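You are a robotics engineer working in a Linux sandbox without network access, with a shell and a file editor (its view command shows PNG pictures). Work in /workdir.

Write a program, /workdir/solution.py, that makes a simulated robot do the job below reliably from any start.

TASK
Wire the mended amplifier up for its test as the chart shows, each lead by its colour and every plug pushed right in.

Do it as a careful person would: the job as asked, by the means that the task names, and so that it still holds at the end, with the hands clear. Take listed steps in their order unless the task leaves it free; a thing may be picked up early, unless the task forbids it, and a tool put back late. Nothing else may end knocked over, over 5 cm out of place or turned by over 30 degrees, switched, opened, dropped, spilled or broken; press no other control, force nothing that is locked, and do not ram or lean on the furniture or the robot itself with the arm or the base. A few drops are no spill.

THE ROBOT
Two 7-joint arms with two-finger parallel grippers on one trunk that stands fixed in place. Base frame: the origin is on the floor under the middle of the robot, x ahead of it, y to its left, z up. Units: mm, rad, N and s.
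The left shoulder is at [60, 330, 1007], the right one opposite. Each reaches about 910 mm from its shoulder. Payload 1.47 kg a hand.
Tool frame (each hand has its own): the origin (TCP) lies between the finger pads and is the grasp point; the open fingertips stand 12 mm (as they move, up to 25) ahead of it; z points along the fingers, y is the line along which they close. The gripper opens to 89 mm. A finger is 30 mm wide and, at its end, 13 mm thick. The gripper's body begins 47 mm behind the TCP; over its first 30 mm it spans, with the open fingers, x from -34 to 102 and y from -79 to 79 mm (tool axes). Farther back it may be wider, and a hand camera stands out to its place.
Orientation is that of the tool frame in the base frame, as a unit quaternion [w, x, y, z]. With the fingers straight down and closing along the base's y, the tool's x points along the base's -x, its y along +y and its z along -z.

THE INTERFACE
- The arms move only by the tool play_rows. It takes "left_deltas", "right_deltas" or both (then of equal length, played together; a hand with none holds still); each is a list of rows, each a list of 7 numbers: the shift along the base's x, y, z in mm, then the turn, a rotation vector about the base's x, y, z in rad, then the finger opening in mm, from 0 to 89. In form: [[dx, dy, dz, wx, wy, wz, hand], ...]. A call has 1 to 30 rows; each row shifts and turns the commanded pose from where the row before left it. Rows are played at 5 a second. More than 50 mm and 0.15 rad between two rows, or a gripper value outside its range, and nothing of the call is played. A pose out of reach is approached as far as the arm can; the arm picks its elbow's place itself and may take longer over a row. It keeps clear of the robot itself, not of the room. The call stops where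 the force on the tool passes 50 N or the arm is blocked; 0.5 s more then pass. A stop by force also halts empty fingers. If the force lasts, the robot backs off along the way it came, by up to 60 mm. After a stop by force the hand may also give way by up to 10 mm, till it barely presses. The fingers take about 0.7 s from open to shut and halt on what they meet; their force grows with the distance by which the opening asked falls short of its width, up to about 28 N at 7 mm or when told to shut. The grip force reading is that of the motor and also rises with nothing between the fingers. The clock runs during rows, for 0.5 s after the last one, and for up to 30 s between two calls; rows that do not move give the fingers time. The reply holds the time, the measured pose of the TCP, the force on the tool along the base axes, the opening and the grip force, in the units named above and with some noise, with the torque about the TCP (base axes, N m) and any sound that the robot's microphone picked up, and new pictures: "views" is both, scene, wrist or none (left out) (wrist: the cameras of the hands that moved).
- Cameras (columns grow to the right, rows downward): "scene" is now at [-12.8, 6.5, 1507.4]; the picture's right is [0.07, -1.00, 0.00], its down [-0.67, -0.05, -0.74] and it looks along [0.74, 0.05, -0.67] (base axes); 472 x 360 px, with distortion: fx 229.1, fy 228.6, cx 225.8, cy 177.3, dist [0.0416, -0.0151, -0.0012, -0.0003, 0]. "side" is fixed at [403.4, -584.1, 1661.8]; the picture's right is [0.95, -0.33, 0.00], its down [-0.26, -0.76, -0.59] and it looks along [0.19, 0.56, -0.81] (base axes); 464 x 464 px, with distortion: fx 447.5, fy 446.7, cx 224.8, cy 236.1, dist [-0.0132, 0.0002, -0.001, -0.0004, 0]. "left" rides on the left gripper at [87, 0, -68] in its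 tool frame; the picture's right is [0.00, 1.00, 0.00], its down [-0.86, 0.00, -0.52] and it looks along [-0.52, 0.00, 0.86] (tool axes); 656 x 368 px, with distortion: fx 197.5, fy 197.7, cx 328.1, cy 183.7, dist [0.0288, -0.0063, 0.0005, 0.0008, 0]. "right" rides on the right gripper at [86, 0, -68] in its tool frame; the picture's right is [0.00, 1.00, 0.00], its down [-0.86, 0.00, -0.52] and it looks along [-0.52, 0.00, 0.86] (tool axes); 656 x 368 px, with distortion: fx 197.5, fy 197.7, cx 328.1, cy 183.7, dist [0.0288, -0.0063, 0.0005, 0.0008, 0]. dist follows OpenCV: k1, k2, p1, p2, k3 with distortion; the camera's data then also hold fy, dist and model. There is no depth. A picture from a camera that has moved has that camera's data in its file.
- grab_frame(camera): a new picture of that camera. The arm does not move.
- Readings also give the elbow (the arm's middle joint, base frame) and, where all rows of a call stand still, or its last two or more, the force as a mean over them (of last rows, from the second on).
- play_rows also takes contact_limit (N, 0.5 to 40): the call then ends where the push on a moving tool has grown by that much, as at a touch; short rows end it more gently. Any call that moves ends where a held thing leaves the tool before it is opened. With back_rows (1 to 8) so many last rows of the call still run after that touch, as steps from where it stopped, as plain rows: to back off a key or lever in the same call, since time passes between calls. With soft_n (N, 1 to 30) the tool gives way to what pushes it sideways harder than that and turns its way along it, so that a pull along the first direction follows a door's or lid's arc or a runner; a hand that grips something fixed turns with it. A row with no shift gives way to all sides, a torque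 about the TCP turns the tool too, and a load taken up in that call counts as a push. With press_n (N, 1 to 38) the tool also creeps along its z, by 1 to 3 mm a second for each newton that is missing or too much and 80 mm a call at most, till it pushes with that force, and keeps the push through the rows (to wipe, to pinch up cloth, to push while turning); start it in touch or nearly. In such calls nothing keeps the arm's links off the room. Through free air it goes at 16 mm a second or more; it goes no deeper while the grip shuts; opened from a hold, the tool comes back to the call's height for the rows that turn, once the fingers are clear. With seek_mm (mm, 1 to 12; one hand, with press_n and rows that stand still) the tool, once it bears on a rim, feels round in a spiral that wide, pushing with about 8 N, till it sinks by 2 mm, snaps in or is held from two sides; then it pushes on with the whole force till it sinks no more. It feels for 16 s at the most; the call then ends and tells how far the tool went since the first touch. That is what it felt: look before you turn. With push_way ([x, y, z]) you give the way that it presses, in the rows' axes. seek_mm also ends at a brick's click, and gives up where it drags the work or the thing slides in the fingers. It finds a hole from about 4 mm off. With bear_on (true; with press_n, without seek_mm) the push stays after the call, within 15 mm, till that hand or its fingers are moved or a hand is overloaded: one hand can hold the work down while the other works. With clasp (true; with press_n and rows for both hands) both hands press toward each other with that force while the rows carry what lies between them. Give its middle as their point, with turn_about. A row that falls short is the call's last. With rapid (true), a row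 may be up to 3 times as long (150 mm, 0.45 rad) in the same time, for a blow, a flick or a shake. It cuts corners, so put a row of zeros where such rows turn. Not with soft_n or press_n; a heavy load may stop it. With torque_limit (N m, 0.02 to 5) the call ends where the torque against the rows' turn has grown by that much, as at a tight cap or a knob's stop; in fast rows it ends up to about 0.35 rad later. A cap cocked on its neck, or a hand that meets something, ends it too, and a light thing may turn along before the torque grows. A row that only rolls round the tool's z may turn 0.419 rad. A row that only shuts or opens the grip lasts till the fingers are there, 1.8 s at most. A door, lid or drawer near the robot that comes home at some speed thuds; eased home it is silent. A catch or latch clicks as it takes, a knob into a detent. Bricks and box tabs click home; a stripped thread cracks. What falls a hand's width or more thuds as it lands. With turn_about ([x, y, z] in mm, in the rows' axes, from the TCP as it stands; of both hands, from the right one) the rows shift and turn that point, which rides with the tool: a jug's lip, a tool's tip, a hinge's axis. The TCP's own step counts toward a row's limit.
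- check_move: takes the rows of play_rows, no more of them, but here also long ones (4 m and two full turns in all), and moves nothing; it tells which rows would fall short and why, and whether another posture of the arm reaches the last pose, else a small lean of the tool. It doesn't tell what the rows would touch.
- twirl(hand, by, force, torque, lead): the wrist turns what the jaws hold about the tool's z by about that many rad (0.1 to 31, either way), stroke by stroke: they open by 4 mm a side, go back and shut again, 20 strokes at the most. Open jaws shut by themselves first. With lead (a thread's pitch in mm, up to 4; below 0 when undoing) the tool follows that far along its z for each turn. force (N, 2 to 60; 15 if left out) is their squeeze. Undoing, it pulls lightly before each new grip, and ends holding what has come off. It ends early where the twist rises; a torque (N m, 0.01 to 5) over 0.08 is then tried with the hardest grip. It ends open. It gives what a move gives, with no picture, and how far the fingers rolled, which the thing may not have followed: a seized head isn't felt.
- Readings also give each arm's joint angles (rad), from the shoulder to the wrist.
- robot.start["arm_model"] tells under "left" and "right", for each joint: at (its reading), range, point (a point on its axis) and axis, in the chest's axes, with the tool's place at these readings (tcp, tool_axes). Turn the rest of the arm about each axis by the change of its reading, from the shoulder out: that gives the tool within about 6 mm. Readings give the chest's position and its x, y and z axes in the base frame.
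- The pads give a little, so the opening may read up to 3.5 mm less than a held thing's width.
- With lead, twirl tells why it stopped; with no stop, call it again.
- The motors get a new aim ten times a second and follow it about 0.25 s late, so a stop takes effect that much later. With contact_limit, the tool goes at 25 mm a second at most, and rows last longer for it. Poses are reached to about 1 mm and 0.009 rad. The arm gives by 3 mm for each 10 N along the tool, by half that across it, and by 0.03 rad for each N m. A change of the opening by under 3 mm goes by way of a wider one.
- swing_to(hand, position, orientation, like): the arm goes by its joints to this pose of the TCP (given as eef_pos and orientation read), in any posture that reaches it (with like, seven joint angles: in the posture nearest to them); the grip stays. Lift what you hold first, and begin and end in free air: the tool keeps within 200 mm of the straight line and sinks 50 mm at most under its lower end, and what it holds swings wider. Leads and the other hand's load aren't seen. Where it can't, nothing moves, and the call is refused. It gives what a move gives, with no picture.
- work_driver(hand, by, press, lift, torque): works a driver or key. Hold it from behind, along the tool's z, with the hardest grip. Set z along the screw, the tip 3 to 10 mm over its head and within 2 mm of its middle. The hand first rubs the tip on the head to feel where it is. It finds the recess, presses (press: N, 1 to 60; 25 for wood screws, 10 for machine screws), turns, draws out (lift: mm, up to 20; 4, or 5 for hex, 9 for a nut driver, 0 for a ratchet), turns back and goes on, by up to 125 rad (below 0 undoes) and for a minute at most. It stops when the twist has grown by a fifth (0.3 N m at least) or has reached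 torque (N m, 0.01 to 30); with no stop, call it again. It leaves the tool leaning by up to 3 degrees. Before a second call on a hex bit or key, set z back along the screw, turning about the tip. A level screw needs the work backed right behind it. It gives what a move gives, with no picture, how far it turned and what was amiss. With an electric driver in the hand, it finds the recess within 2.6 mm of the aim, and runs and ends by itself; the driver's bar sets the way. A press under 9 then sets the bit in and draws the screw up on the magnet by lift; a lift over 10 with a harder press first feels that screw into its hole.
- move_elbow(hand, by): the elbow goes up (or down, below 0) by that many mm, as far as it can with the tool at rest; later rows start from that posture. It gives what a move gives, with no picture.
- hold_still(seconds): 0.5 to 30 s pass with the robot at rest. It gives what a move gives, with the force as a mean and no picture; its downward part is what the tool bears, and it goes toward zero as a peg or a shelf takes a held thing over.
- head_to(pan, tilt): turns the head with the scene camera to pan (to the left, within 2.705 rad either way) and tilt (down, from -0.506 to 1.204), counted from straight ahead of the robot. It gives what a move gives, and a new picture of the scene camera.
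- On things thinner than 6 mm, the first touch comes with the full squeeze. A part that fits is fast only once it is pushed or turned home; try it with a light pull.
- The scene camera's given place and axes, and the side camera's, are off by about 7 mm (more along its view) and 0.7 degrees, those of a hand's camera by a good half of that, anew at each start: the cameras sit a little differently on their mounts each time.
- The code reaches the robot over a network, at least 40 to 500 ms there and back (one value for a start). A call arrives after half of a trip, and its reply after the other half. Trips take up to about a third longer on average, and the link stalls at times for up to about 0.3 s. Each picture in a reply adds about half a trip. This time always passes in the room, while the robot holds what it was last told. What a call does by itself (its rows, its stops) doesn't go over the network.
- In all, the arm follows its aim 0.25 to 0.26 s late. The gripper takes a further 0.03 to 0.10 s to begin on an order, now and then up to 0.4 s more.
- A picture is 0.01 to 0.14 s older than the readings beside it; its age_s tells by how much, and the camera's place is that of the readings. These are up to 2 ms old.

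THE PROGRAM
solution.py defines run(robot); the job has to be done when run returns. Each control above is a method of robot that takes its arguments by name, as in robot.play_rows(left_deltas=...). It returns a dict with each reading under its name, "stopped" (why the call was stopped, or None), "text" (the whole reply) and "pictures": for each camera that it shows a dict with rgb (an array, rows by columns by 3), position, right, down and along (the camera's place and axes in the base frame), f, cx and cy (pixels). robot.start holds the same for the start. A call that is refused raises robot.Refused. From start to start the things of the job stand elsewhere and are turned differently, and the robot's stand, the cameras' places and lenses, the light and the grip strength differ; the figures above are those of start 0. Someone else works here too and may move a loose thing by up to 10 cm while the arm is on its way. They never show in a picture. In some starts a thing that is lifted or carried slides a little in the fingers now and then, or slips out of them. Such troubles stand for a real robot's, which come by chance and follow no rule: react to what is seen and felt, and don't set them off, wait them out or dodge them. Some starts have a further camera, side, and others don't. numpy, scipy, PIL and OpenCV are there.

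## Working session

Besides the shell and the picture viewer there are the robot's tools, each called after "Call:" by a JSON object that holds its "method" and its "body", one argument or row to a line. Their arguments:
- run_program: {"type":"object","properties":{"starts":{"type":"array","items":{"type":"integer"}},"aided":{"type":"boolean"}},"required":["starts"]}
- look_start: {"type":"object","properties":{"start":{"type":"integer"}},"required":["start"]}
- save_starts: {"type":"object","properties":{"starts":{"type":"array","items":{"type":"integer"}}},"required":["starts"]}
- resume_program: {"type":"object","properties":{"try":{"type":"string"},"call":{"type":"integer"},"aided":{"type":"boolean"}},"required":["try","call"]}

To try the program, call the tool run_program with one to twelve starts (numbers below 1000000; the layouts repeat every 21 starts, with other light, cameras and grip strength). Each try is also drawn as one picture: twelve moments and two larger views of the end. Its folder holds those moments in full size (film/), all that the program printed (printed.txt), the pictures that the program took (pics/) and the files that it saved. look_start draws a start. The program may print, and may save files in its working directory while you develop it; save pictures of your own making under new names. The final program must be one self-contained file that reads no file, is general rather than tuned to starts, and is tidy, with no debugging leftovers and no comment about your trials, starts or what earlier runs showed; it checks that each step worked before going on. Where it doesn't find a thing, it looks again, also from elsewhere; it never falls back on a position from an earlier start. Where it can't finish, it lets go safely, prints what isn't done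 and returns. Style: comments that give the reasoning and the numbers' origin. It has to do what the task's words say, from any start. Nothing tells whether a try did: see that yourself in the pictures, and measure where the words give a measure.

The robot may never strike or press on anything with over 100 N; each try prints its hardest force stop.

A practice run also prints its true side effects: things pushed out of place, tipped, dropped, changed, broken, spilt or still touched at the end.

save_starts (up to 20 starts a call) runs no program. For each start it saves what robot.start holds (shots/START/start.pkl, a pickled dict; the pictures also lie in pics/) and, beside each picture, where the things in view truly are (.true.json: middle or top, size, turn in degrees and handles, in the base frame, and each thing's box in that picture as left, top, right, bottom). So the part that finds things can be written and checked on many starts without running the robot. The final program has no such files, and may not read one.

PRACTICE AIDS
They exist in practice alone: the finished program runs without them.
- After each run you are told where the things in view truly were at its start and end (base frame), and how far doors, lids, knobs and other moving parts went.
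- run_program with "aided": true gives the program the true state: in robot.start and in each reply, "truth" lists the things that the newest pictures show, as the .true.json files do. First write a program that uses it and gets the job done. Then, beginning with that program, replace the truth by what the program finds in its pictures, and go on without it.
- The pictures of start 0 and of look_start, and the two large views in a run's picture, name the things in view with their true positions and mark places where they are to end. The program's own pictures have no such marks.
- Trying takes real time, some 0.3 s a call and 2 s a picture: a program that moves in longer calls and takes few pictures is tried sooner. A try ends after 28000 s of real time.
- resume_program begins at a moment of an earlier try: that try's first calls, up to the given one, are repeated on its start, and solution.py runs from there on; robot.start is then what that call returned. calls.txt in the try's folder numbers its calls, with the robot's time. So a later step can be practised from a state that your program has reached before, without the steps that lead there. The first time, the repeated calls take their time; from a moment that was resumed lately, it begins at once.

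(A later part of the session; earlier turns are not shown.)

```bash
cd /workdir; sed -n 330,760p solution.py
```

```text
    rings = np.arange(-54, 0.1, 0.5)
    gaps = np.hypot((ALONG[..., None] - rings) * np.tan(np.radians(min(slant, 76))), ASIDE[..., None])
    return np.clip(0.5 - (gaps - np.interp(rings, *PLUG_PROFILE)).min(-1) / blur, 0, 1)


def tint_strength(ratio, colour):
    """How strongly each pixel has this colour, from its log ratio to a grey ground.
    A lead of that colour gives 0.4 to 1.4."""
    r, g, b = np.moveaxis(ratio, -1, 0)
    tint = (2 * r - g - b) / np.sqrt(6) + 1j * (g - b) / np.sqrt(2)
    if colour in HUES:
        tint = tint * np.exp(-1j * np.radians(HUES[colour]))
        strength = tint.real - 3 * np.maximum(np.abs(tint.imag) - 0.15 * tint.real - 0.02, 0)
    else:
        level = (r + g + b) / 3
        strength = np.minimum(level if colour == "white" else -level - 0.3, 0.6)
        strength -= 5 * np.maximum(np.abs(tint) - 0.2, 0)
    return np.maximum(strength, 0).astype(np.float32)


class Look:
    """A picture of the bench, sorted into the leads' colours."""

    def __init__(self, view, bench):
        self.view, self.bench = view.mount(bench.mounts[view.hand]), bench
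        self.hidden = view.own_hand()
        for left, right, height in CASES.values():
            view.outline(bench.place(box_corners((CASE_FRONT, right, 0), (CASE_BACK, left, height))), self.hidden)
        self.ratio = self.against_mat()
        self.open, self.strengths = (1 - self.hidden).astype(np.float32), {}

    def against_mat(self):
        """The log ratio of each pixel to the bare mat around it, which is free of the light's
        colour and of soft shadows. The mat's colour is found by leaving out what differs."""
        (front, right), (back, left) = MAT
        corners = np.array([(front, right, 0), (back, right, 0), (back, left, 0), (front, left, 0)])
        rim = np.linspace(corners, np.roll(corners, -1, 0), 40, axis=1).reshape(-1, 3)
        sight = np.zeros_like(self.hidden)
        cv2.fillPoly(sight, [np.round(self.view.pixels(self.bench.place(rim))).astype(np.int32)], 1)
        sight = sight > self.hidden
        log = np.log(self.view.rgb.astype(np.float32) + 10)
        if sight.sum() < 100:
            return np.zeros_like(log)
        tint = log - log.mean(-1, keepdims=True)
        grey = sight & (np.linalg.norm(tint - np.median(tint[sight], 0), axis=-1) < 0.1)
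        bare, usual = grey, np.median(log[sight], 0)
        for spread, tolerance in ((16, 0.4), (10, 0.2), (7, 0.2)):
            weight = bare.astype(np.float32)
            mat = cv2.GaussianBlur(log * weight[..., None], (0, 0), spread) + 1e-3 * usual
            mat /= cv2.GaussianBlur(weight, (0, 0), spread)[..., None] + 1e-3
            bare = grey & (np.linalg.norm(log - mat, axis=-1) < tolerance)
        return log - mat

    def strength(self, colour):
        """Two maps of the picture: how strong the colour is, and what is not hidden."""
        if colour not in self.strengths:
            # Closing fills the gleam that runs down a plug's back.
            closed = cv2.morphologyEx(tint_strength(self.ratio, colour), cv2.MORPH_CLOSE,
                                      cv2.getStructuringElement(cv2.MORPH_ELLIPSE, (5, 5)))
            self.strengths[colour] = np.dstack([closed * self.open, self.open])
        return self.strengths[colour]

    def misfit(self, plug):
        """Seen less expected outline of a plug, and how much of the plug is in sight."""
        ray = plug.middle - self.view.position
        across = np.cross(plug.axis, ray)
        slant = np.degrees(np.arctan2(norm(across), abs(plug.axis @ ray)))
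        expected = plug_outline(4 * round(slant / 4), 1 + round(2 * self.view.mm_per_pixel(plug.middle)) / 2)
        sheet = plug.shoulder + ALONG[..., None] * plug.axis + ASIDE[..., None] * across / norm(across)
        seen, sight = np.moveaxis(self.view.sample(sheet, self.strength(plug.colour)), -1, 0)
        in_sight = (sight * expected).sum() / expected.sum()
        sight = sight * ((ALONG < 0) | (np.abs(ASIDE) > 3))  # The bare pin may look any colour.
        level = max((seen * expected ** 4).sum() / max((sight * expected ** 4).sum(), 1), 0.35)
        misses = (np.clip(seen / level * 2 - 0.5, 0, 1) - expected) * sight / np.sqrt((expected ** 2).sum())
        return misses.ravel(), in_sight

    def score(self, plug):
        """1 for a perfect match. Plugs give over 0.85; cables and the bench's edge under 0.75."""
        misses, in_sight = self.misfit(plug)
        return in_sight - misses @ misses / max(in_sight, 0.1)

    def plugs(self, colour, least):
        """The plugs of a colour that lie on the bench, the surest first."""
        (front, right), (back, left) = MAT
        grid = level_grid(self.bench.place(((front + back) / 2, (left + right) / 2, PLUG_RADIUS)),
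                          (back - front) / 2 + 15, (left - right) / 2 + 15, 1.0, self.bench.yaw)
        flat = np.minimum(self.view.sample(grid, self.strength(colour))[..., 0], 1.0)
        # A plug's body fills a small square, unlike a cable, and leaves a large one mostly bare.
        body = cv2.morphologyEx(flat, cv2.MORPH_OPEN, np.ones((6, 6), np.uint8))
        body = cv2.GaussianBlur(body, (0, 0), 3) - 2 * cv2.blur(body, (61, 61))
        body[np.linalg.norm(grid - self.view.position, axis=-1) > 420] = 0
        found = []
        for _ in range(8):
            i, j = np.unravel_index(np.argmax(body), body.shape)
            if body[i, j] < 0.15:
                break
            cv2.circle(body, (int(j), int(i)), 16, 0, -1)
            # Body and cone look much alike from either end, so both ways round are fitted.
            line = max(range(0, 360, 20), key=lambda yaw: self.score(Plug(colour, grid[i, j], yaw)))
            for yaw in (line, line + 180):
                guesses = [Plug(colour, grid[i, j] + ahead * heading(yaw), yaw + turned)
                           for ahead in range(-6, 13, 3) for turned in (-10, 0, 10)]
                found.append(max(guesses, key=self.score).fitted([self]))
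        # The bench's pale rim round the mat is as wide as a plug; only a sure match counts there.
        inside = [min(*(spot - MAT[0]), *(MAT[1] - spot)) for spot in (self.bench.local(p.middle)[:2] for p in found)]
        return distinct(plug for plug, gap in zip(found, inside) if plug.score > (least if gap > 8 else 0.85))


class Plug:
    """A loose plug. Its pin points along the heading `yaw` and `dip` degrees down."""

    def __init__(self, colour, middle, yaw, dip=0.0, score=0.0):
        self.colour, self.middle, self.yaw, self.dip, self.score = colour, middle, yaw, dip, score
        self.axis = heading(yaw) * np.cos(np.radians(dip)) - UP * np.sin(np.radians(dip))
        self.shoulder = middle + 15 * self.axis

    def lowest(self):
        """The height of its lowest point: the pin's tip or either end of the body."""
        return min(self.shoulder[2] + along * self.axis[2] - radius * np.cos(np.radians(self.dip))
                   for along, radius in ((PIN_LENGTH, 2.0), (0.0, PLUG_RADIUS), (-27.0, PLUG_RADIUS)))

    def fitted(self, looks):
        """The plug near this one that fits the pictures best. Height and dip need two."""
        # The unknowns are counted from 100, which makes the trial steps 0.5 mm and 2 degrees.
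        def moved(x):
            dx, dy, turned, dz, dipped = np.r_[x - 100, 0, 0][:5]
            return Plug(self.colour, self.middle + vec(dx, dy, dz), self.yaw + 4 * turned, self.dip + 4 * dipped)

        plug = moved(least_squares(lambda x: np.concatenate([look.misfit(moved(x))[0] for look in looks]),
                                   np.full(3 if len(looks) == 1 else 5, 100.0),
                                   diff_step=0.005, max_nfev=12 * len(looks), xtol=1e-3 / len(looks) ** 2).x)
        plug.score = float(np.mean([look.score(plug) for look in looks]))
        return plug


def distinct(plugs):
    kept = []
    for plug in sorted(plugs, key=lambda p: -p.score):
        if all(norm(plug.middle - other.middle) > 18 for other in kept):
            kept.append(plug)
    return kept


# ---------------------------------------------------------------- the chart

# The board, measured in close pictures: half its width and how far it leans back. It draws
# the instruments from above, 0.771 times as wide, with the front sockets 114 mm up its face
# and the rear ones 171 mm.
BOARD_HALF, BOARD_LEAN = 210.7, np.radians(29.5)
DRAWN = {name: vec(0.771 * left - 2.6, 171.2 if back else 114.1) for name, (_, back, left, _) in SOCKETS.items()}


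def on_board(bench, stands, spots):
    """Spots (left, up) of a board whose foot stands at (back, left, yaw) in bench axes."""
    back, left, yaw = np.moveaxis(np.asarray(stands)[..., None, :], -1, 0)
    depth, cos, sin = spots[..., 1] * np.sin(BOARD_LEAN), np.cos(np.radians(yaw)), np.sin(np.radians(yaw))
    return bench.place(np.stack(np.broadcast_arrays(
        back + cos * depth - sin * spots[..., 0], left + sin * depth + cos * spots[..., 0],
        5 + spots[..., 1] * np.cos(BOARD_LEAN)), -1))


def find_board(view, bench):
    """Where the board stands, or None. Its foot and sides are brighter inside than outside."""
    light = np.log(view.mount(bench.mounts[view.hand]).rgb[..., 1] + np.float32(10))
    steps = np.linspace(0, 1, 9)[:, None]
    rim = np.concatenate([(BOARD_HALF, 20) + steps * (0, 150), (-BOARD_HALF, 20) + steps * (0, 150),
                          (-180, 0) + steps * (360, 0)])
    inward = np.repeat([(-1, 0), (1, 0), (0, 1)], len(steps), axis=0)
    stand = vec(210, 0, 0)
    for reach, step, margin in (((80, 250, 24), (8, 8, 4), 9), ((12, 12, 4), (1, 1, 0.5), 2.5)):
        stands = stand + np.array(list(itertools.product(*[np.arange(-r, r + 0.1, s) for r, s in zip(reach, step)])))
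        inner, outer = (view.sample(on_board(bench, stands, rim + side * margin * inward), light) for side in (1, -1))
        edges = np.where(outer > 0, np.minimum(inner - outer, 0.8), 0).reshape(len(stands), 3, -1).mean(-1)
        best = np.argmax(edges.sum(-1))
        stand = stands[best]
    return stand if edges[best].min() > 0.15 else None


def chart_votes(view, bench, stand):
    """For each socket and colour, how surely such a line leaves that socket on the chart.
    Lines leave upward or sideways, or go down behind the socket's name."""
    stubs = ((0, 1, 8, 20), (1, 0, 8, 15), (-1, 0, 8, 15), (0, -1, 27, 39))
    face = np.stack(np.meshgrid(np.arange(-200.0, 200, 8), np.arange(80.0, 200, 8)), -1)
    log = np.log(view.rgb + np.float32(10))
    ratio = log - np.median(view.sample(on_board(bench, stand, face), log), (0, 1))
    votes = np.zeros((len(SOCKETS), len(COLOURS)))
    for j, colour in enumerate(COLOURS):
        strength = tint_strength(ratio, colour)
        for (i, name), (x, y, near, far) in itertools.product(enumerate(SOCKETS), stubs):
            stub = DRAWN[name] + np.linspace(near, far, 7)[:, None, None] * (x, y)
            line = view.sample(on_board(bench, stand, stub + np.arange(-3.0, 4)[:, None] * (y, x)), strength)
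            votes[i, j] = max(votes[i, j], np.percentile(line.max(1), 25))
    # A white line hardly shows on white paper, so white goes to the sockets with no other line.
    votes[:, COLOURS.index("white")] = 0.15
    return votes


def chart_from(votes):
    """The two sockets of each colour, or None unless every socket clearly has its own."""
    rows, columns = linear_sum_assignment(np.repeat(votes, 2, axis=1), maximize=True)
    if (votes.argmax(1)[rows] != columns // 2).any():
        return None
    names = np.array(list(SOCKETS))
    return {colour: names[columns // 2 == j].tolist() for j, colour in enumerate(COLOURS)}


# ---------------------------------------------------------------- the arms

class Arm:
    """One arm. Its aim is kept as a place, a yaw and a lean (see tool_axes)."""

    def __init__(self, robot, hand):
        self.robot, self.hand, self.reply = robot, hand, robot.start
        self.shoulder = vec(60, 330 * SIDE[hand], 1007)
        self.grip = 89.0
        self.snapped = self.popped = False  # Heard: a plug going home, a plug coming out.
        self.aim_here()

    def read(self, what):
        return self.reply[f"{self.hand}_{what}"]

    @property
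    def pose(self):
        w, x, y, z = self.read("orientation")
        return np.array(self.read("eef_pos"), float), Rotation.from_quat([x, y, z, w]).as_matrix()

    def aim_here(self):
        """Take the measured pose for the aim, as the robot does after a stop."""
        self.position, self.axes = self.pose
        self.yaw = self.wound(self.position, bearing(self.axes[:, 1]) - 90)
        self.lean = float(np.degrees(np.arctan2(self.axes[:, 2] @ heading(self.yaw), -self.axes[2, 2])))

    def easy_yaw(self, position):
        """The yaw at which the last joint is in the middle of its range: the camera then
        looks back at the shoulder. The hand can turn nearly half a turn from it either way."""
        return bearing(position - self.shoulder) + 180

    def wound(self, position, yaw):
        return self.easy_yaw(position) + wrap(yaw - self.easy_yaw(position))

    def spare(self, position, yaw, lean):
        """How far (mm) a pose lies within reach. Upper arm and forearm span 645 mm; the wrist
        is 247 mm behind the TCP and 76 mm to one side of the tool's axis. The last joint's
        turn counts too, with 5 mm to the degree."""
        fingers = tool_axes(yaw, lean)[:, 2]
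        span = position - 247 * fingers - self.shoulder
        along = span @ fingers
        stretch = np.hypot(along, np.sqrt(max(span @ span - along ** 2, 0)) - 76)
        return min(645 - stretch, 5 * (160 - abs(wrap(yaw - self.easy_yaw(position)))))

    def rows_to(self, stops, step):
        """Rows through stops of (place, yaw, lean); None keeps the value."""
        rows, position, axes, yaw, lean = [], self.position, self.axes, self.yaw, self.lean
        for place, new_yaw, new_lean in stops:
            place = position if place is None else np.asarray(place, float)
            new_yaw = yaw if new_yaw is None else self.wound(place, new_yaw)
            new_lean = lean if new_lean is None else new_lean
            askew = turn_of(tool_axes(yaw, lean).T @ axes)
            angle = np.radians(np.hypot(new_yaw - yaw, new_lean - lean)) + norm(askew)
            count = int(max(1, np.ceil(norm(place - position) / step), np.ceil(angle / 0.14)))
            for t in np.arange(1, count + 1) / count:
                new_axes = tool_axes(yaw + t * (new_yaw - yaw), lean + t * (new_lean - lean)) @ turn((1 - t) * askew)
                rows.append([*(place - position) / count, *turn_of(new_axes @ axes.T), self.grip])
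                axes = new_axes
            position, yaw, lean = place, new_yaw, new_lean
        return rows, (position, axes, yaw, lean)

    def listen(self, reply):
        heard = "".join(line for line in reply["text"].splitlines() if line.startswith("heard"))
        self.snapped |= "snap" in heard
        self.popped |= "pop" in heard
        return reply

    def play(self, rows, **options):
        rows = [[float(value) for value in row] for row in rows]
        try:
            self.reply = self.listen(self.robot.play_rows(**{self.hand + "_deltas": rows}, **options))
        except self.robot.Refused as refusal:
            raise Trouble("a move was refused") from refusal
        return not self.reply["stopped"]

    def still(self, count):
        return [[0, 0, 0, 0, 0, 0, self.grip]] * count

    def go(self, *stops, step=40.0, rest=0, **options):
        """Move through the stops and rest for some rows; False if the arm was stopped or fell short."""
        rows, aim = self.rows_to(stops, step)
        rows, stretched = rows + self.still(rest), False
        for first in range(0, len(rows), 30):
            if not self.play(rows[first:first + 30], **options):
                self.aim_here()
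                return False
            stretched |= "out of reach" in self.reply["text"]
        position, axes = self.pose
        if stretched and (norm(position - aim[0]) > 4 or norm(turn_of(axes @ aim[1].T)) > 0.03):
            self.aim_here()
            return False
        self.position, self.axes, self.yaw, self.lean = aim
        return True

    def shift(self, by, **options):
        return self.go((self.position + by, None, None), **options)

    def swing(self, place):
        """Go there by the joints, fingers down. This also undoes the twists that an arm
        gathers along rows: it ends with the elbow up and the wrist straight."""
        x, y, z, w = Rotation.from_matrix(tool_axes(self.easy_yaw(place), 0)).as_quat()
        try:
            self.reply = self.listen(self.robot.swing_to(
                hand=self.hand, position=place.tolist(), orientation=[w, x, y, z],
                like=[0.6, 0.1, -0.5, 1.9, 0.1, 1.1, 0.0]))
        except self.robot.Refused:
            return False
        self.aim_here()
        return not self.reply["stopped"]

    def raise_wrist(self):
        """The wrist stands off the tool's axis away from the forearm. Where it hangs below
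        that axis, a lower elbow swings it round to the side."""
        for _ in range(4):
            last = self.read("joint angles")[6]
            if (self.axes @ (np.cos(last), np.sin(last), 0))[2] < 0.2:
                break
            try:
                self.reply = self.listen(self.robot.move_elbow(hand=self.hand, by=-60))
            except self.robot.Refused:
                break
            self.aim_here()

    def set_grip(self, opening):
        self.grip = opening
        self.play(self.still(2))
        return self.read("grip_width")

    def picture(self):
        picture = self.listen(self.robot.grab_frame(camera=self.hand))["pictures"][self.hand]
        return View(picture, self.hand, self.pose, self.read("grip_width"))


# ---------------------------------------------------------------- looking round

CAMERA = vec(87, 0, -68)  # In the hand's frame.
TRAVEL = 180.0  # Above the bench: clear of the cases (56 mm), their plugs and most loops of cable.


class Lookout:
    """Moves the two arms about, one at a time, and keeps what their cameras saw."""

    def __init__(self, robot):
        self.bench, self.arms = Bench(), {hand: Arm(robot, hand) for hand in HANDS}
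        self.busy, self.last_seen, self.chart = set(HANDS), {}, None
        self.litter = {colour: np.empty((0, 3)) for colour in COLOURS}

    def park(self, arm):
        """Raise the empty hand and take it to its own side, clear of the bench and the other arm."""
        place = vec(350, 460 * SIDE[arm.hand], 1060)
        if arm.position[2] < 1000:
            arm.go((vec(*arm.position[:2], 1000), None, None))
        if not arm.swing(place):
            arm.go((place, arm.easy_yaw(place), 0))
            arm.swing(place)
        self.busy.discard(arm.hand)

    def use(self, hand):
        for other in self.busy - {hand}:
            self.park(self.arms[other])
        self.busy.add(hand)
        return self.arms[hand]

    def travel(self, arm, place, yaw, lean):
        """Take the empty hand to a pose: up, across and down."""
        z = max(self.bench.top + TRAVEL, place[2])
        stops = [(vec(*arm.position[:2], z), None, None)] * bool(arm.position[2] < self.bench.top + TRAVEL - 5)
        stops += [(vec(*place[:2], z), yaw, lean)] + [(place, None, None)] * bool(z > place[2])
        if not arm.go(*stops, rest=2):
            raise Trouble("the arm did not get to its place")

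    def note(self, look):
        """Keep the points of a 2 mm grid on the bench that each colour covers."""
        grid = level_grid(self.bench.place((10, 10, 2)), 176, 584, 2.0, self.bench.yaw)

        def in_sight(points):
            near = np.linalg.norm(points - look.view.position, axis=-1) < 400
            return near & (look.view.sample(points, look.open) > 0.99)

        sight = in_sight(grid)
        for colour, old in self.litter.items():
            covered = sight & (look.view.sample(grid, look.strength(colour))[..., 0] > 0.35)
            kept = old[~in_sight(old[None])[0]] if len(old) else old
            self.litter[colour] = np.concatenate([kept, grid[covered]])
        return look

    def forget(self, colour, place, radius):
        """Drop what was seen of a lead round a place from which it is being taken."""
        self.litter[colour] = self.litter[colour][np.linalg.norm(self.litter[colour] - place, axis=1) > radius]

    def look_at(self, place, hand=None):
        """Look down on a place from 275 mm, which shows some 300 mm to either side."""
        arm = self.use(hand or ("left" if place[1] > 0 else "right"))
        yaw, arm.grip = self.bench.yaw + 180, 89.0
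        self.travel(arm, vec(*place[:2], self.bench.top + 275) - tool_axes(yaw, -20) @ CAMERA, yaw, -20)
        return self.note(Look(arm.picture(), self.bench))

    def find_bench(self, arm):
        """Look for the instruments, first from straight ahead, then from other places."""
        side = SIDE[arm.hand]
        for x, y, z in ((580, 100, 940), (560, 0, 1020), (500, 200, 1060), (640, 100, 1060), (480, -50, 1100)):
            arm.go((vec(x, y * side, z), 0, 0), rest=2)
            view = arm.picture()
            if (self.bench.origin is not None or self.bench.recognise(view)) and self.bench.sight(view, 14) >= 4:
                return view
            if not self.bench.sightings:
                self.bench.origin = None
        raise Trouble("the instruments were not found")

    def survey(self):
        """Measure the sockets and both cameras, read the chart and see where the leads lie."""
        bench, overhead, frontal = self.bench, [], []
        for hand in HANDS:
            arm, side = self.use(hand), SIDE[hand]
            overhead.append(self.find_bench(arm))
            bench.adjust()
            for local, lean, views in (((-20, 390 * side, 190), -20, overhead), ((-70, 110 * side, 140), -25, overhead),
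                                       ((-110, 60 * side, 140), -75, frontal)):
                arm.go((bench.place(local), bench.yaw + 180, lean), rest=2)
                views.append(arm.picture())
                bench.sight(views[-1], 14)
                error = bench.adjust()
        if error > 1.0:  # A pixel is about 1 mm here, and a pin must be set within 2 mm.
            raise Trouble("the pictures do not agree on where the sockets are")
        self.read_chart(frontal)
```

```bash
cd /workdir; sed -n 760,1150p solution.py
```

```text
        self.read_chart(frontal)
        looks = [self.note(Look(view, bench)) for view in overhead]
        for colour in COLOURS:
            plugs = distinct(plug for look in looks for plug in look.plugs(colour, 0.8))
            self.last_seen[colour] = plugs[0].middle if plugs else bench.place((-90, 0, 0))

    def read_chart(self, views):
        """Read the chart from the pictures at hand; if in doubt, from closer with either hand."""
        closer = [("right", -40), ("left", 40), ("right", 40), ("left", -40)]
        while True:
            stands = [(view, find_board(view, self.bench)) for view in views]
            votes = [chart_votes(view, self.bench, stand) for view, stand in stands if stand is not None]
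            self.chart = chart_from(np.mean(votes, 0)) if votes else None
            if self.chart:
                return
            if not closer:
                raise Trouble("the chart could not be read")
            hand, left = closer.pop(0)
            arm = self.use(hand)
            self.travel(arm, self.bench.place((20, left, TRAVEL)), self.bench.yaw + 180, -80)
            views = [arm.picture()]

    def clutter(self, colours, middle, yaw, half_x, half_y):
        """The area (mm^2) that these leads cover within a rectangle on the bench."""
        area = 0.0
        for colour in colours:
            local = (self.litter[colour] - middle) @ about_z(yaw)
            area += 4.0 * np.sum((np.abs(local[:, 0]) < half_x) & (np.abs(local[:, 1]) < half_y))
        return area


# ---------------------------------------------------------------- handling a lead

# A plug is taken across its body and stood up by tipping the hand. The fingers lean 8 degrees
# toward the pin, so that the hand later slopes down to the socket and clears the cases.
GRIP_ANGLE = 8.0
GRIP_BACK = 20.0  # The pads' middle behind the shoulder: their edge stays 5 mm off the case.
# Styles of grip, as (lean toward the pin, pads' middle behind the shoulder). Only the square one
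# serves at a socket. The others get at a plug that lies far off or by a case, to move it; in
# each the pads' low corner still takes 8 mm or more of the 27 mm body below its axis.
SQUARE = (GRIP_ANGLE, GRIP_BACK)
ODD_STYLES = ((0, 20), (0, 10), (-12, 20), (-12, 10), (-12, 2), (-24, 20), (-24, 14), (-32, 14),
              (12, 8), (24, 10), (32, 12))
FINGER_TIP = 25.0  # Ahead of the TCP when the fingers are nearly shut.
NARROW = 22.0  # Opening round a lying plug: 5 mm to spare on either side.
SLIM = 18.0  # Opening at a socket: the fingers then pass between neighbours 30 mm away.
ON_PLUG = (9.5, 13.2)  # The opening read on one 11 mm plug. A cable gives 3 mm, both over 14.
HANG = 400.0  # A lead hangs 370 mm down from the hand.
STRIP = -105.0  # The middle of the free strip between the cases and the bench's front edge.


class Grip:
    """A way for an arm to take a lying plug, with the hand facing along it or, flipped, against it."""

    def __init__(self, arm, plug, style, flipped=False):
        self.arm, self.plug, self.style = arm, plug, style
        toward = max(style[0] - plug.dip, 0) if style == SQUARE else style[0]
        self.yaw, self.lean = (plug.yaw + 180, -toward) if flipped else (plug.yaw, toward)
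        self.pads = plug.shoulder - style[1] * plug.axis
        self.corner = 15 * abs(np.sin(np.radians(toward)))  # How far a pad's low corner is under its middle.

    def place(self, top):
        """The TCP's place when the fingertips are down on the bench, or well past a raised plug."""
        fingers = tool_axes(self.yaw, self.lean)[:, 2]
        depth = (self.pads[2] - top - self.corner) / -fingers[2]
        return self.pads + (min(depth, 2 * PLUG_RADIUS) - FINGER_TIP) * fingers


class Hold:
    """How a plug lies in the fingers: its shoulder in the hand's frame, and the angle by which
    its pin points out of the plane of the fingertips."""

    def __init__(self, shoulder, angle):
        self.shoulder, self.angle = shoulder, angle
        self.axis = vec(-np.cos(np.radians(angle)), 0, np.sin(np.radians(angle)))

    @classmethod
    def squarely(cls, angle, depth):
        """The usual hold, with the fingertips `depth` mm past the plug's axis."""
        rise = np.radians(angle)
        return cls(vec(-GRIP_BACK * np.cos(rise), 0, FINGER_TIP - depth + GRIP_BACK * np.sin(rise)), angle)


STANDING = Hold.squarely(12.0, 7.0)


def hand_points(place, yaw, lean):
    """Points all over the hand, with its fingers nearly shut."""
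    boxes = [np.stack(np.meshgrid(*np.linspace(low, high, 5).T), -1) for low, high in gripper_boxes(NARROW)]
    return place + np.reshape(boxes, (-1, 3)) @ tool_axes(yaw, lean).T


def others(colour):
    return [other for other in COLOURS if other != colour]


class Handler(Lookout):
    """Finds, takes, carries and lays down the leads."""

    def __init__(self, robot):
        super().__init__(robot)
        self.filled = {}  # The colour of the plug in each socket.
        self.doubted = set()  # The sockets whose plugs may have been lifted a little since they went in.
        self.tried = []  # The grips on the lead at hand since its last plug went in.
        self.landings = []  # Where in the strip its free end has been laid down so far.
        self.troubles = {}  # What last went wrong with each lead.
        self.hold = STANDING

    def plugged(self, colour):
        """A socket in which this lead is plugged, or None."""
        return next((name for name in self.filled if self.filled[name] == colour), None)

    def room(self, place, yaw, lean):
        """The gap between the hand and the nearest case or standing plug."""
        local = self.bench.local(hand_points(place, yaw, lean))
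        boxes = [((CASE_FRONT, right, -10), (CASE_BACK, left, height)) for left, right, height in CASES.values()]
        boxes += [(LAYOUT[name] - (6, 6, 0), LAYOUT[name] + (6, 6, 40)) for name in self.filled]
        return min(np.linalg.norm(np.maximum(np.maximum(np.array(low) - local, local - high), 0), axis=-1).min()
                   for low, high in boxes)

    def grip_cost(self, grip):
        """How awkward a grip is. The unit is a mm^2 of other leads under the fingers or on the
        plug, of which a crossing cable gives 50. Scant reach or room, a doubtful plug and
        earlier tries at the same place add to that."""
        plug, pose = grip.plug, (grip.place(self.bench.top), grip.yaw, grip.lean)
        spare, room = grip.arm.spare(*pose), self.room(*pose)
        if spare < 6 or room < 2:
            return np.inf
        clutter = self.clutter(others(plug.colour), plug.middle, plug.yaw, 24, 12)
        clutter += sum(self.clutter(COLOURS, grip.pads + aside * heading(plug.yaw + 90), plug.yaw, 20, 7)
                       for aside in (19, -19))
        repeats = sum(600 if old.style == grip.style else 200
                      for old in self.tried if norm(old.plug.middle - plug.middle) < 20)
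        return clutter + max(0, 50 - spare) + 3 * max(0, 15 - room) + 300 * max(0, 0.9 - plug.score) + repeats

    # ---- taking a plug up

    def find(self, colour):
        """The loose plugs of a lead: it is sought where it was last seen, then along the bench."""
        last = self.last_seen[colour]
        stations = [self.bench.place((back, left, 0)) for back, left in
                    ((-90, 0), (-90, 200), (-90, -200), (0, 420), (0, -420))]
        doubtful = []
        for place in [last] + sorted(stations, key=lambda station: norm(station - last)):
            plugs = self.look_at(place).plugs(colour, 0.65)
            if plugs and plugs[0].score > 0.8:
                self.last_seen[colour] = plugs[0].middle
                return [plug for plug in plugs if plug.score > 0.75]
            doubtful += plugs
        return distinct(doubtful)

    def measure(self, grip):
        """Measure a plug from close by. Two pictures from either side of it give its height
        and dip too, for a springy cable often props up its end."""
        arm, plug = self.use(grip.arm.hand), grip.plug

        def hover(aside, yaw, lean):
            # The plug is kept 14 degrees off the fingers' direction; they hide what lies beyond 38.
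            camera = vec(*plug.middle[:2], self.bench.top + 185) + aside * heading(plug.yaw + 90)
            camera -= 180 * np.tan(np.radians(lean + 14)) * heading(yaw)
            return camera - tool_axes(yaw, lean) @ CAMERA, yaw, lean

        ways = [(grip.yaw, lean) for lean in (0, -12, 12, -25)] + [(arm.easy_yaw(plug.middle), -25)]
        way = max(ways, key=lambda way: min(20, *(arm.spare(*hover(aside, *way)) for aside in (45, -45))))
        arm.grip, looks = NARROW, []
        self.travel(arm, *hover(45, *way))
        looks.append(Look(arm.picture(), self.bench))
        if not arm.go(hover(-45, *way), rest=2):
            raise Trouble("the arm did not get to its place")
        looks.append(Look(arm.picture(), self.bench))
        # From afar, a plug that is partly covered may have been seen the wrong way round.
        guesses = [Plug(plug.colour, plug.middle + UP * lift, plug.yaw + turned, dip)
                   for turned in (0, 180) for lift, dip in ((0, 0), (4, 14), (9, 28))]
        seen = max((guess.fitted(looks) for guess in guesses), key=lambda fit: fit.score)
        if seen.score < 0.6 or norm(seen.middle - plug.middle) > 20:
            raise Trouble("the plug is not where it was seen")
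        if seen.lowest() - self.bench.top < 2:  # It lies on the bench; a dip within the fit's error is none.
            seen = Plug(seen.colour, seen.middle, seen.yaw, seen.dip * (abs(seen.dip) > 3.5), seen.score)
            lowered = seen.middle - UP * (seen.lowest() - self.bench.top)
            seen = Plug(seen.colour, lowered, seen.yaw, seen.dip, seen.score)
        return seen

    def reach_down(self, grip):
        """Set the fingertips on the bench; slowly at the end, for a plug may lie under one."""
        arm, place = grip.arm, grip.place(self.bench.top)
        stops = [(place + 45 * UP, grip.yaw, grip.lean), (place + 18 * UP, None, None)]
        if abs(wrap(grip.yaw - arm.yaw)) > 30:  # A wide turn is made up high, where it sweeps nothing along.
            stops.insert(0, (vec(*place[:2], arm.position[2]), grip.yaw, None))
        if not arm.go(*stops, step=20, rest=2):
            raise Trouble("the hand did not get down to the bench")
        arm.shift(place - 1.5 * UP - arm.pose[0], step=1.8, contact_limit=3)

    def take(self, grip):
        """Grip a lying plug and note how it sits in the fingers."""
        arm, plug = grip.arm, grip.plug
        self.reach_down(grip)
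        position, axes = arm.pose
        # Fingers that stop short stand on another lead. A shallow grip will still do to move the plug.
        past_axis = plug.middle[2] - (position + FINGER_TIP * axes[:, 2])[2] + grip.corner
        width = arm.set_grip(0.0) if past_axis > (3 if grip.style == SQUARE else 0.5) else NARROW
        position, axes = arm.pose
        pin = axes.T @ plug.axis
        self.hold = Hold(axes.T @ (plug.shoulder - position) * (1, 0, 1), np.degrees(np.arctan2(pin[2], -pin[0])))
        if not ON_PLUG[0] < width < ON_PLUG[1]:
            self.let_go(arm)
            raise Trouble("the fingers did not close on one plug")

    def let_go(self, arm):
        arm.set_grip(NARROW)
        arm.shift(70 * UP, step=20)

    def carry(self, arm, *stops, step=25.0, roughly=False, **options):
        """Move with a plug in the hand. Going roughly, it may fall short where reach is scant."""
        arrived = arm.go(*stops, step=step, **options) or roughly and not arm.reply["stopped"]
        if not arrived or arm.read("grip_width") < ON_PLUG[0]:
            self.doubted.update(self.filled)  # Its lead may have been caught in the others.
            raise Trouble("the plug was not carried to its place")

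    # ---- moving a lead to a better place

    def resting_places(self, arm, colour, anchor, lean, height):
        """Bare places for the held plug, from which the arm can take it squarely: for each its
        cost, the hand's place at this height above it, and the hand's yaw."""
        bench, flipped = self.bench, abs(self.hold.angle) > 90
        for back, left in itertools.product((-130, -110, -80, -40, 10), range(-480, 481, 30)):
            middle = bench.place((back, left, PLUG_RADIUS))
            if not 90 < norm((middle - anchor)[:2]) < 230:
                continue
            # The cable trails behind, and turns the plug to point away from where it came.
            plug = Plug(colour, middle, bearing(middle - anchor), score=1.0)
            yaw = plug.yaw + 180 * flipped
            over = vec(*(plug.shoulder - tool_axes(yaw, lean) @ self.hold.shoulder)[:2], height)
            turning = np.linspace((arm.yaw, arm.lean), (arm.wound(over, yaw), lean), 6)
            spare = min(arm.spare(over, *way) for way in turning)
            if self.room(vec(*over[:2], bench.top + FINGER_TIP), yaw, lean) > 2:
                grips = Grip(arm, plug, SQUARE), Grip(arm, plug, (-lean if flipped else lean, GRIP_BACK), flipped)
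                cost = sum(min(self.grip_cost(grip), 1000) for grip in grips) + 5 * max(0, 30 - spare)
                cost += self.clutter(COLOURS, middle, plug.yaw, 60, 45) / 4 + norm(middle - arm.position) / 5
                yield cost, over, yaw

    def put_down(self, arm, colour):
        """Lay the held plug down. The lead may be caught on the way, so the hand stops at a light pull."""
        bench, socket = self.bench, self.plugged(colour)
        anchor = bench.socket(socket) if socket else arm.position + arm.axes @ self.hold.shoulder
        lean = wrap(self.hold.angle + 180 * (abs(self.hold.angle) > 90))
        height = max(arm.position[2], bench.top + (130 if socket or arm.lean < -45 else 90))
        best = min(self.resting_places(arm, colour, anchor, lean, height), key=lambda place: place[0], default=None)
        if best and arm.go((vec(*arm.position[:2], height), None, None), step=5, contact_limit=6):
            _, over, yaw = best
            drawn_out = vec(*anchor[:2], height) + 290 * heading(bearing(over - anchor))
            if socket and arm.spare(drawn_out, arm.yaw, arm.lean) > 10:  # Nearly its full length: that undoes a kink.
                arm.go((drawn_out, None, None), step=5, contact_limit=4)
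            if arm.go((over, None, None), step=5, contact_limit=6):
                arm.go((over, yaw, lean))
        arm.go((vec(*arm.position[:2], bench.top + 20), None, max(arm.lean, -30)), step=4, contact_limit=4)
        self.last_seen[colour] = arm.position + arm.axes @ self.hold.shoulder
        self.let_go(arm)

    def withdraw(self, colour):
        """Lay down what a hand may still hold, and park it."""
        for hand in list(self.busy):
            arm = self.arms[hand]
            if arm.grip == 0 and arm.read("grip_width") > 1.5:
                self.put_down(arm, colour)
            self.park(arm)

    def cable_grips(self, colour):
        """Ways to take a lead by a straight piece of its cable, best a little behind a plug."""
        points = self.litter[colour]
        for point in points[self.bench.local(points)[:, 0] > -155][::12]:
            near = points[np.linalg.norm(points - point, axis=1) < 16]
            spreads, ways = np.linalg.eigh(np.cov(near.T)) if len(near) > 20 else ((0, 1, 1), None)
            if spreads[1] < 0.05 * spreads[2]:
                astray = abs(norm(point - self.last_seen[colour]) - 65)
                for arm, turned, lean in itertools.product(self.arms.values(), (0, 180), (0, -15)):
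                    piece = Plug(colour, near.mean(0), bearing(ways[:, 2]) + turned, score=1.0)
                    grip = Grip(arm, piece, (lean, GRIP_BACK))
                    yield self.grip_cost(grip) - 4 * lean + 2 * astray, grip

    def tug(self, grip):
        """Pull a lead into the open by its cable."""
        arm, piece = self.use(grip.arm.hand), grip.plug
        self.tried.append(grip)
        arm.grip = NARROW
        self.travel(arm, grip.place(self.bench.top) + 90 * UP, grip.yaw, grip.lean)
        self.reach_down(grip)
        if not 1.5 < arm.set_grip(0.0) < ON_PLUG[1]:
            self.let_go(arm)
            raise Trouble("the fingers did not close on the cable")
        # This counts as a hold of the plug that hangs on the cable, ahead of the fingers or behind.
        to_plug = self.last_seen[piece.colour] - piece.middle
        way = 1 if to_plug @ piece.axis > 0 else -1
        self.hold = Hold(vec(-way * min(norm(to_plug) + 15, 110), 0, FINGER_TIP), grip.lean + 90 * (1 - way))
        self.forget(piece.colour, piece.middle, 150)
        self.put_down(arm, piece.colour)

    # ---- bringing a plug to its socket

    def trail_spot(self, arm, colour, first, second):
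        """Where in the strip the lead's free plug is to come down, and at what cost: bare, and to
        one side of the first socket, so that it ends up along the strip with its cable behind it."""
        bench, options = self.bench, []
        for back, aside in itertools.product((-143, -135), (*range(-210, -100, 20), *range(110, 220, 20))):
            spot = vec(back, LAYOUT[first][1] + aside, 0)
            if arm.spare(bench.place(spot + (-45, 0, HANG)), bench.yaw + 180, -40) > 15:
                wrong_side = aside * (LAYOUT[second][1] - LAYOUT[first][1]) < 0
                landing = bench.place(spot + (25, -np.sign(aside) * 20, 0))
                repeats = sum(70 if norm(old - spot) < 25 else 30 * (abs(old[1] - spot[1]) < 120)
                              for old in self.landings)
                options.append((self.clutter(others(colour), landing, bench.yaw, 45, 65) + repeats
                                + abs(back + 143) + abs(abs(aside) - 170) + 60 * wrong_side, spot))
        return min(options, key=lambda option: option[0], default=(np.inf, None))

    def hoist(self, arm, above):
        """Lift the whole lead clear of the others, and let it hang over a point of the bench.
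        One that has been in a socket may be caught in other leads, so it is lifted with care."""
        bench, here = self.bench, self.bench.local(arm.position)
        self.carry(arm, (arm.position + 30 * UP, None, None),
                   (bench.place((here[0] - 30 * (here[0] > -50), here[1], max(135, here[2]))), None, None),
                   (bench.place((min(here[0], -60), here[1], 260)), bench.yaw + 180, -15),
                   (bench.place((STRIP, here[1], HANG)), None, -40),
                   roughly=True, **{"contact_limit": 8} if self.landings else {})
        self.carry(arm, (bench.place((STRIP, above[1] + np.clip(here[1] - above[1], -80, 80), HANG)), None, None),
                   (bench.place(above + HANG * UP), None, None), roughly=True)
        arm.play(arm.still(30))  # The hanging end swings by some 80 mm; that dies away within 6 s.

    def trail(self, arm, colour, first, second):
        """Bring a lead's first plug toward its socket, and lay its free end down on the way."""
        bench = self.bench
        spot = self.trail_spot(arm, colour, first, second)[1]
        if spot is None:
            raise Trouble("the arm cannot lift the lead high enough there")
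        side = np.sign(spot[1] - LAYOUT[first][1])
        above = spot + (-45, 0, 0)  # The cable leaves the plug toward the back and hangs down behind it.
        self.hoist(arm, above)
        self.landings.append(spot)
        self.last_seen[colour] = bench.place(spot + (35, -side * 35, 0))
        self.carry(arm, (bench.place(above + (0, 0, HANG - 50)), None, None),
                   (bench.place(above + (0, -side * 90, 240)), None, None), roughly=True)
        # Going well past the socket draws the cable out. That swings its bow round to the side,
        # and keeps it from being pushed ahead of the plug and onto the socket.
        self.carry(arm, (bench.place((-160, LAYOUT[first][1] - side * 20, 150)), None, self.hold.angle - 90),
                   (bench.place((-150, spot[1] - side * 220, 125)), None, None),
                   (bench.place((-150, spot[1] - side * 260, 125)), None, None), roughly=True)

    def coiled(self, colour):
        """Whether a loose lead lies within 105 mm of a plug; folded double it spans 150 mm or more."""
        spans = np.linalg.norm(self.litter[colour] - self.last_seen[colour], axis=1)
        return np.sum((105 < spans) & (spans < 220)) < 0.1 * np.sum(spans < 220)

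    def straighten(self, arm, colour):
        """Coils can make a lead too short to reach from its socket into the strip. So it is strung
        out along the strip, where the other hand takes the free plug and pulls the lead taut."""
        bench, side, hold = self.bench, SIDE[arm.hand], self.hold
        helper = next(other for other in self.arms.values() if other is not arm)

        def in_strip(left, height=0):
            return bench.place((STRIP - 10, left, height))

        start = min(range(-300, 301, 20), key=lambda left: abs(in_strip(left + 120 * side)[1]) / 4
                    + self.clutter(others(colour), in_strip(left + 70 * side), bench.yaw, 60, 130))
        self.hoist(arm, vec(-165, start, 0))
        # A coiled lead spans only 140 mm, so the hand leans away to make room for the other one.
        self.carry(arm, (bench.place((-165, start, HANG - 50)), None, None),
                   (in_strip(start + 50 * side, 200), bench.yaw + 90 * side, -32),
                   (in_strip(start + 150 * side, 45), None, None),
                   (in_strip(start + 250 * side, 45), None, None), step=15, rest=2, roughly=True)
        self.busy.discard(arm.hand)
        try:
            plugs = self.look_at(in_strip(start + 50 * side), helper.hand).plugs(colour, 0.75)
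            self.pull_taut(self.grip_beside(arm, helper, plugs), in_strip(start - 140 * side, 50))
        except Trouble as trouble:
            self.troubles[colour] = str(trouble)
        finally:
            self.withdraw(colour)
            self.busy.add(arm.hand)
            self.hold = hold

    def grip_beside(self, arm, helper, plugs):
        """The helper's grip on one of these plugs: well clear of the other hand, and then a deep one."""
        taken, options = hand_points(arm.position, arm.yaw, arm.lean), []
        for way in itertools.product(plugs, ODD_STYLES, (False, True)):
            grip = Grip(helper, *way)
            gap = cdist(taken, hand_points(grip.place(self.bench.top), grip.yaw, grip.lean)).min()
            if gap > 25 and self.grip_cost(grip) < 200:
                options.append((min(gap, 55) + grip.style[1], grip))
        if not options:
            raise Trouble("there is no room for the second hand")
        return max(options, key=lambda option: option[0])[1]

    def pull_taut(self, grip, toward):
```

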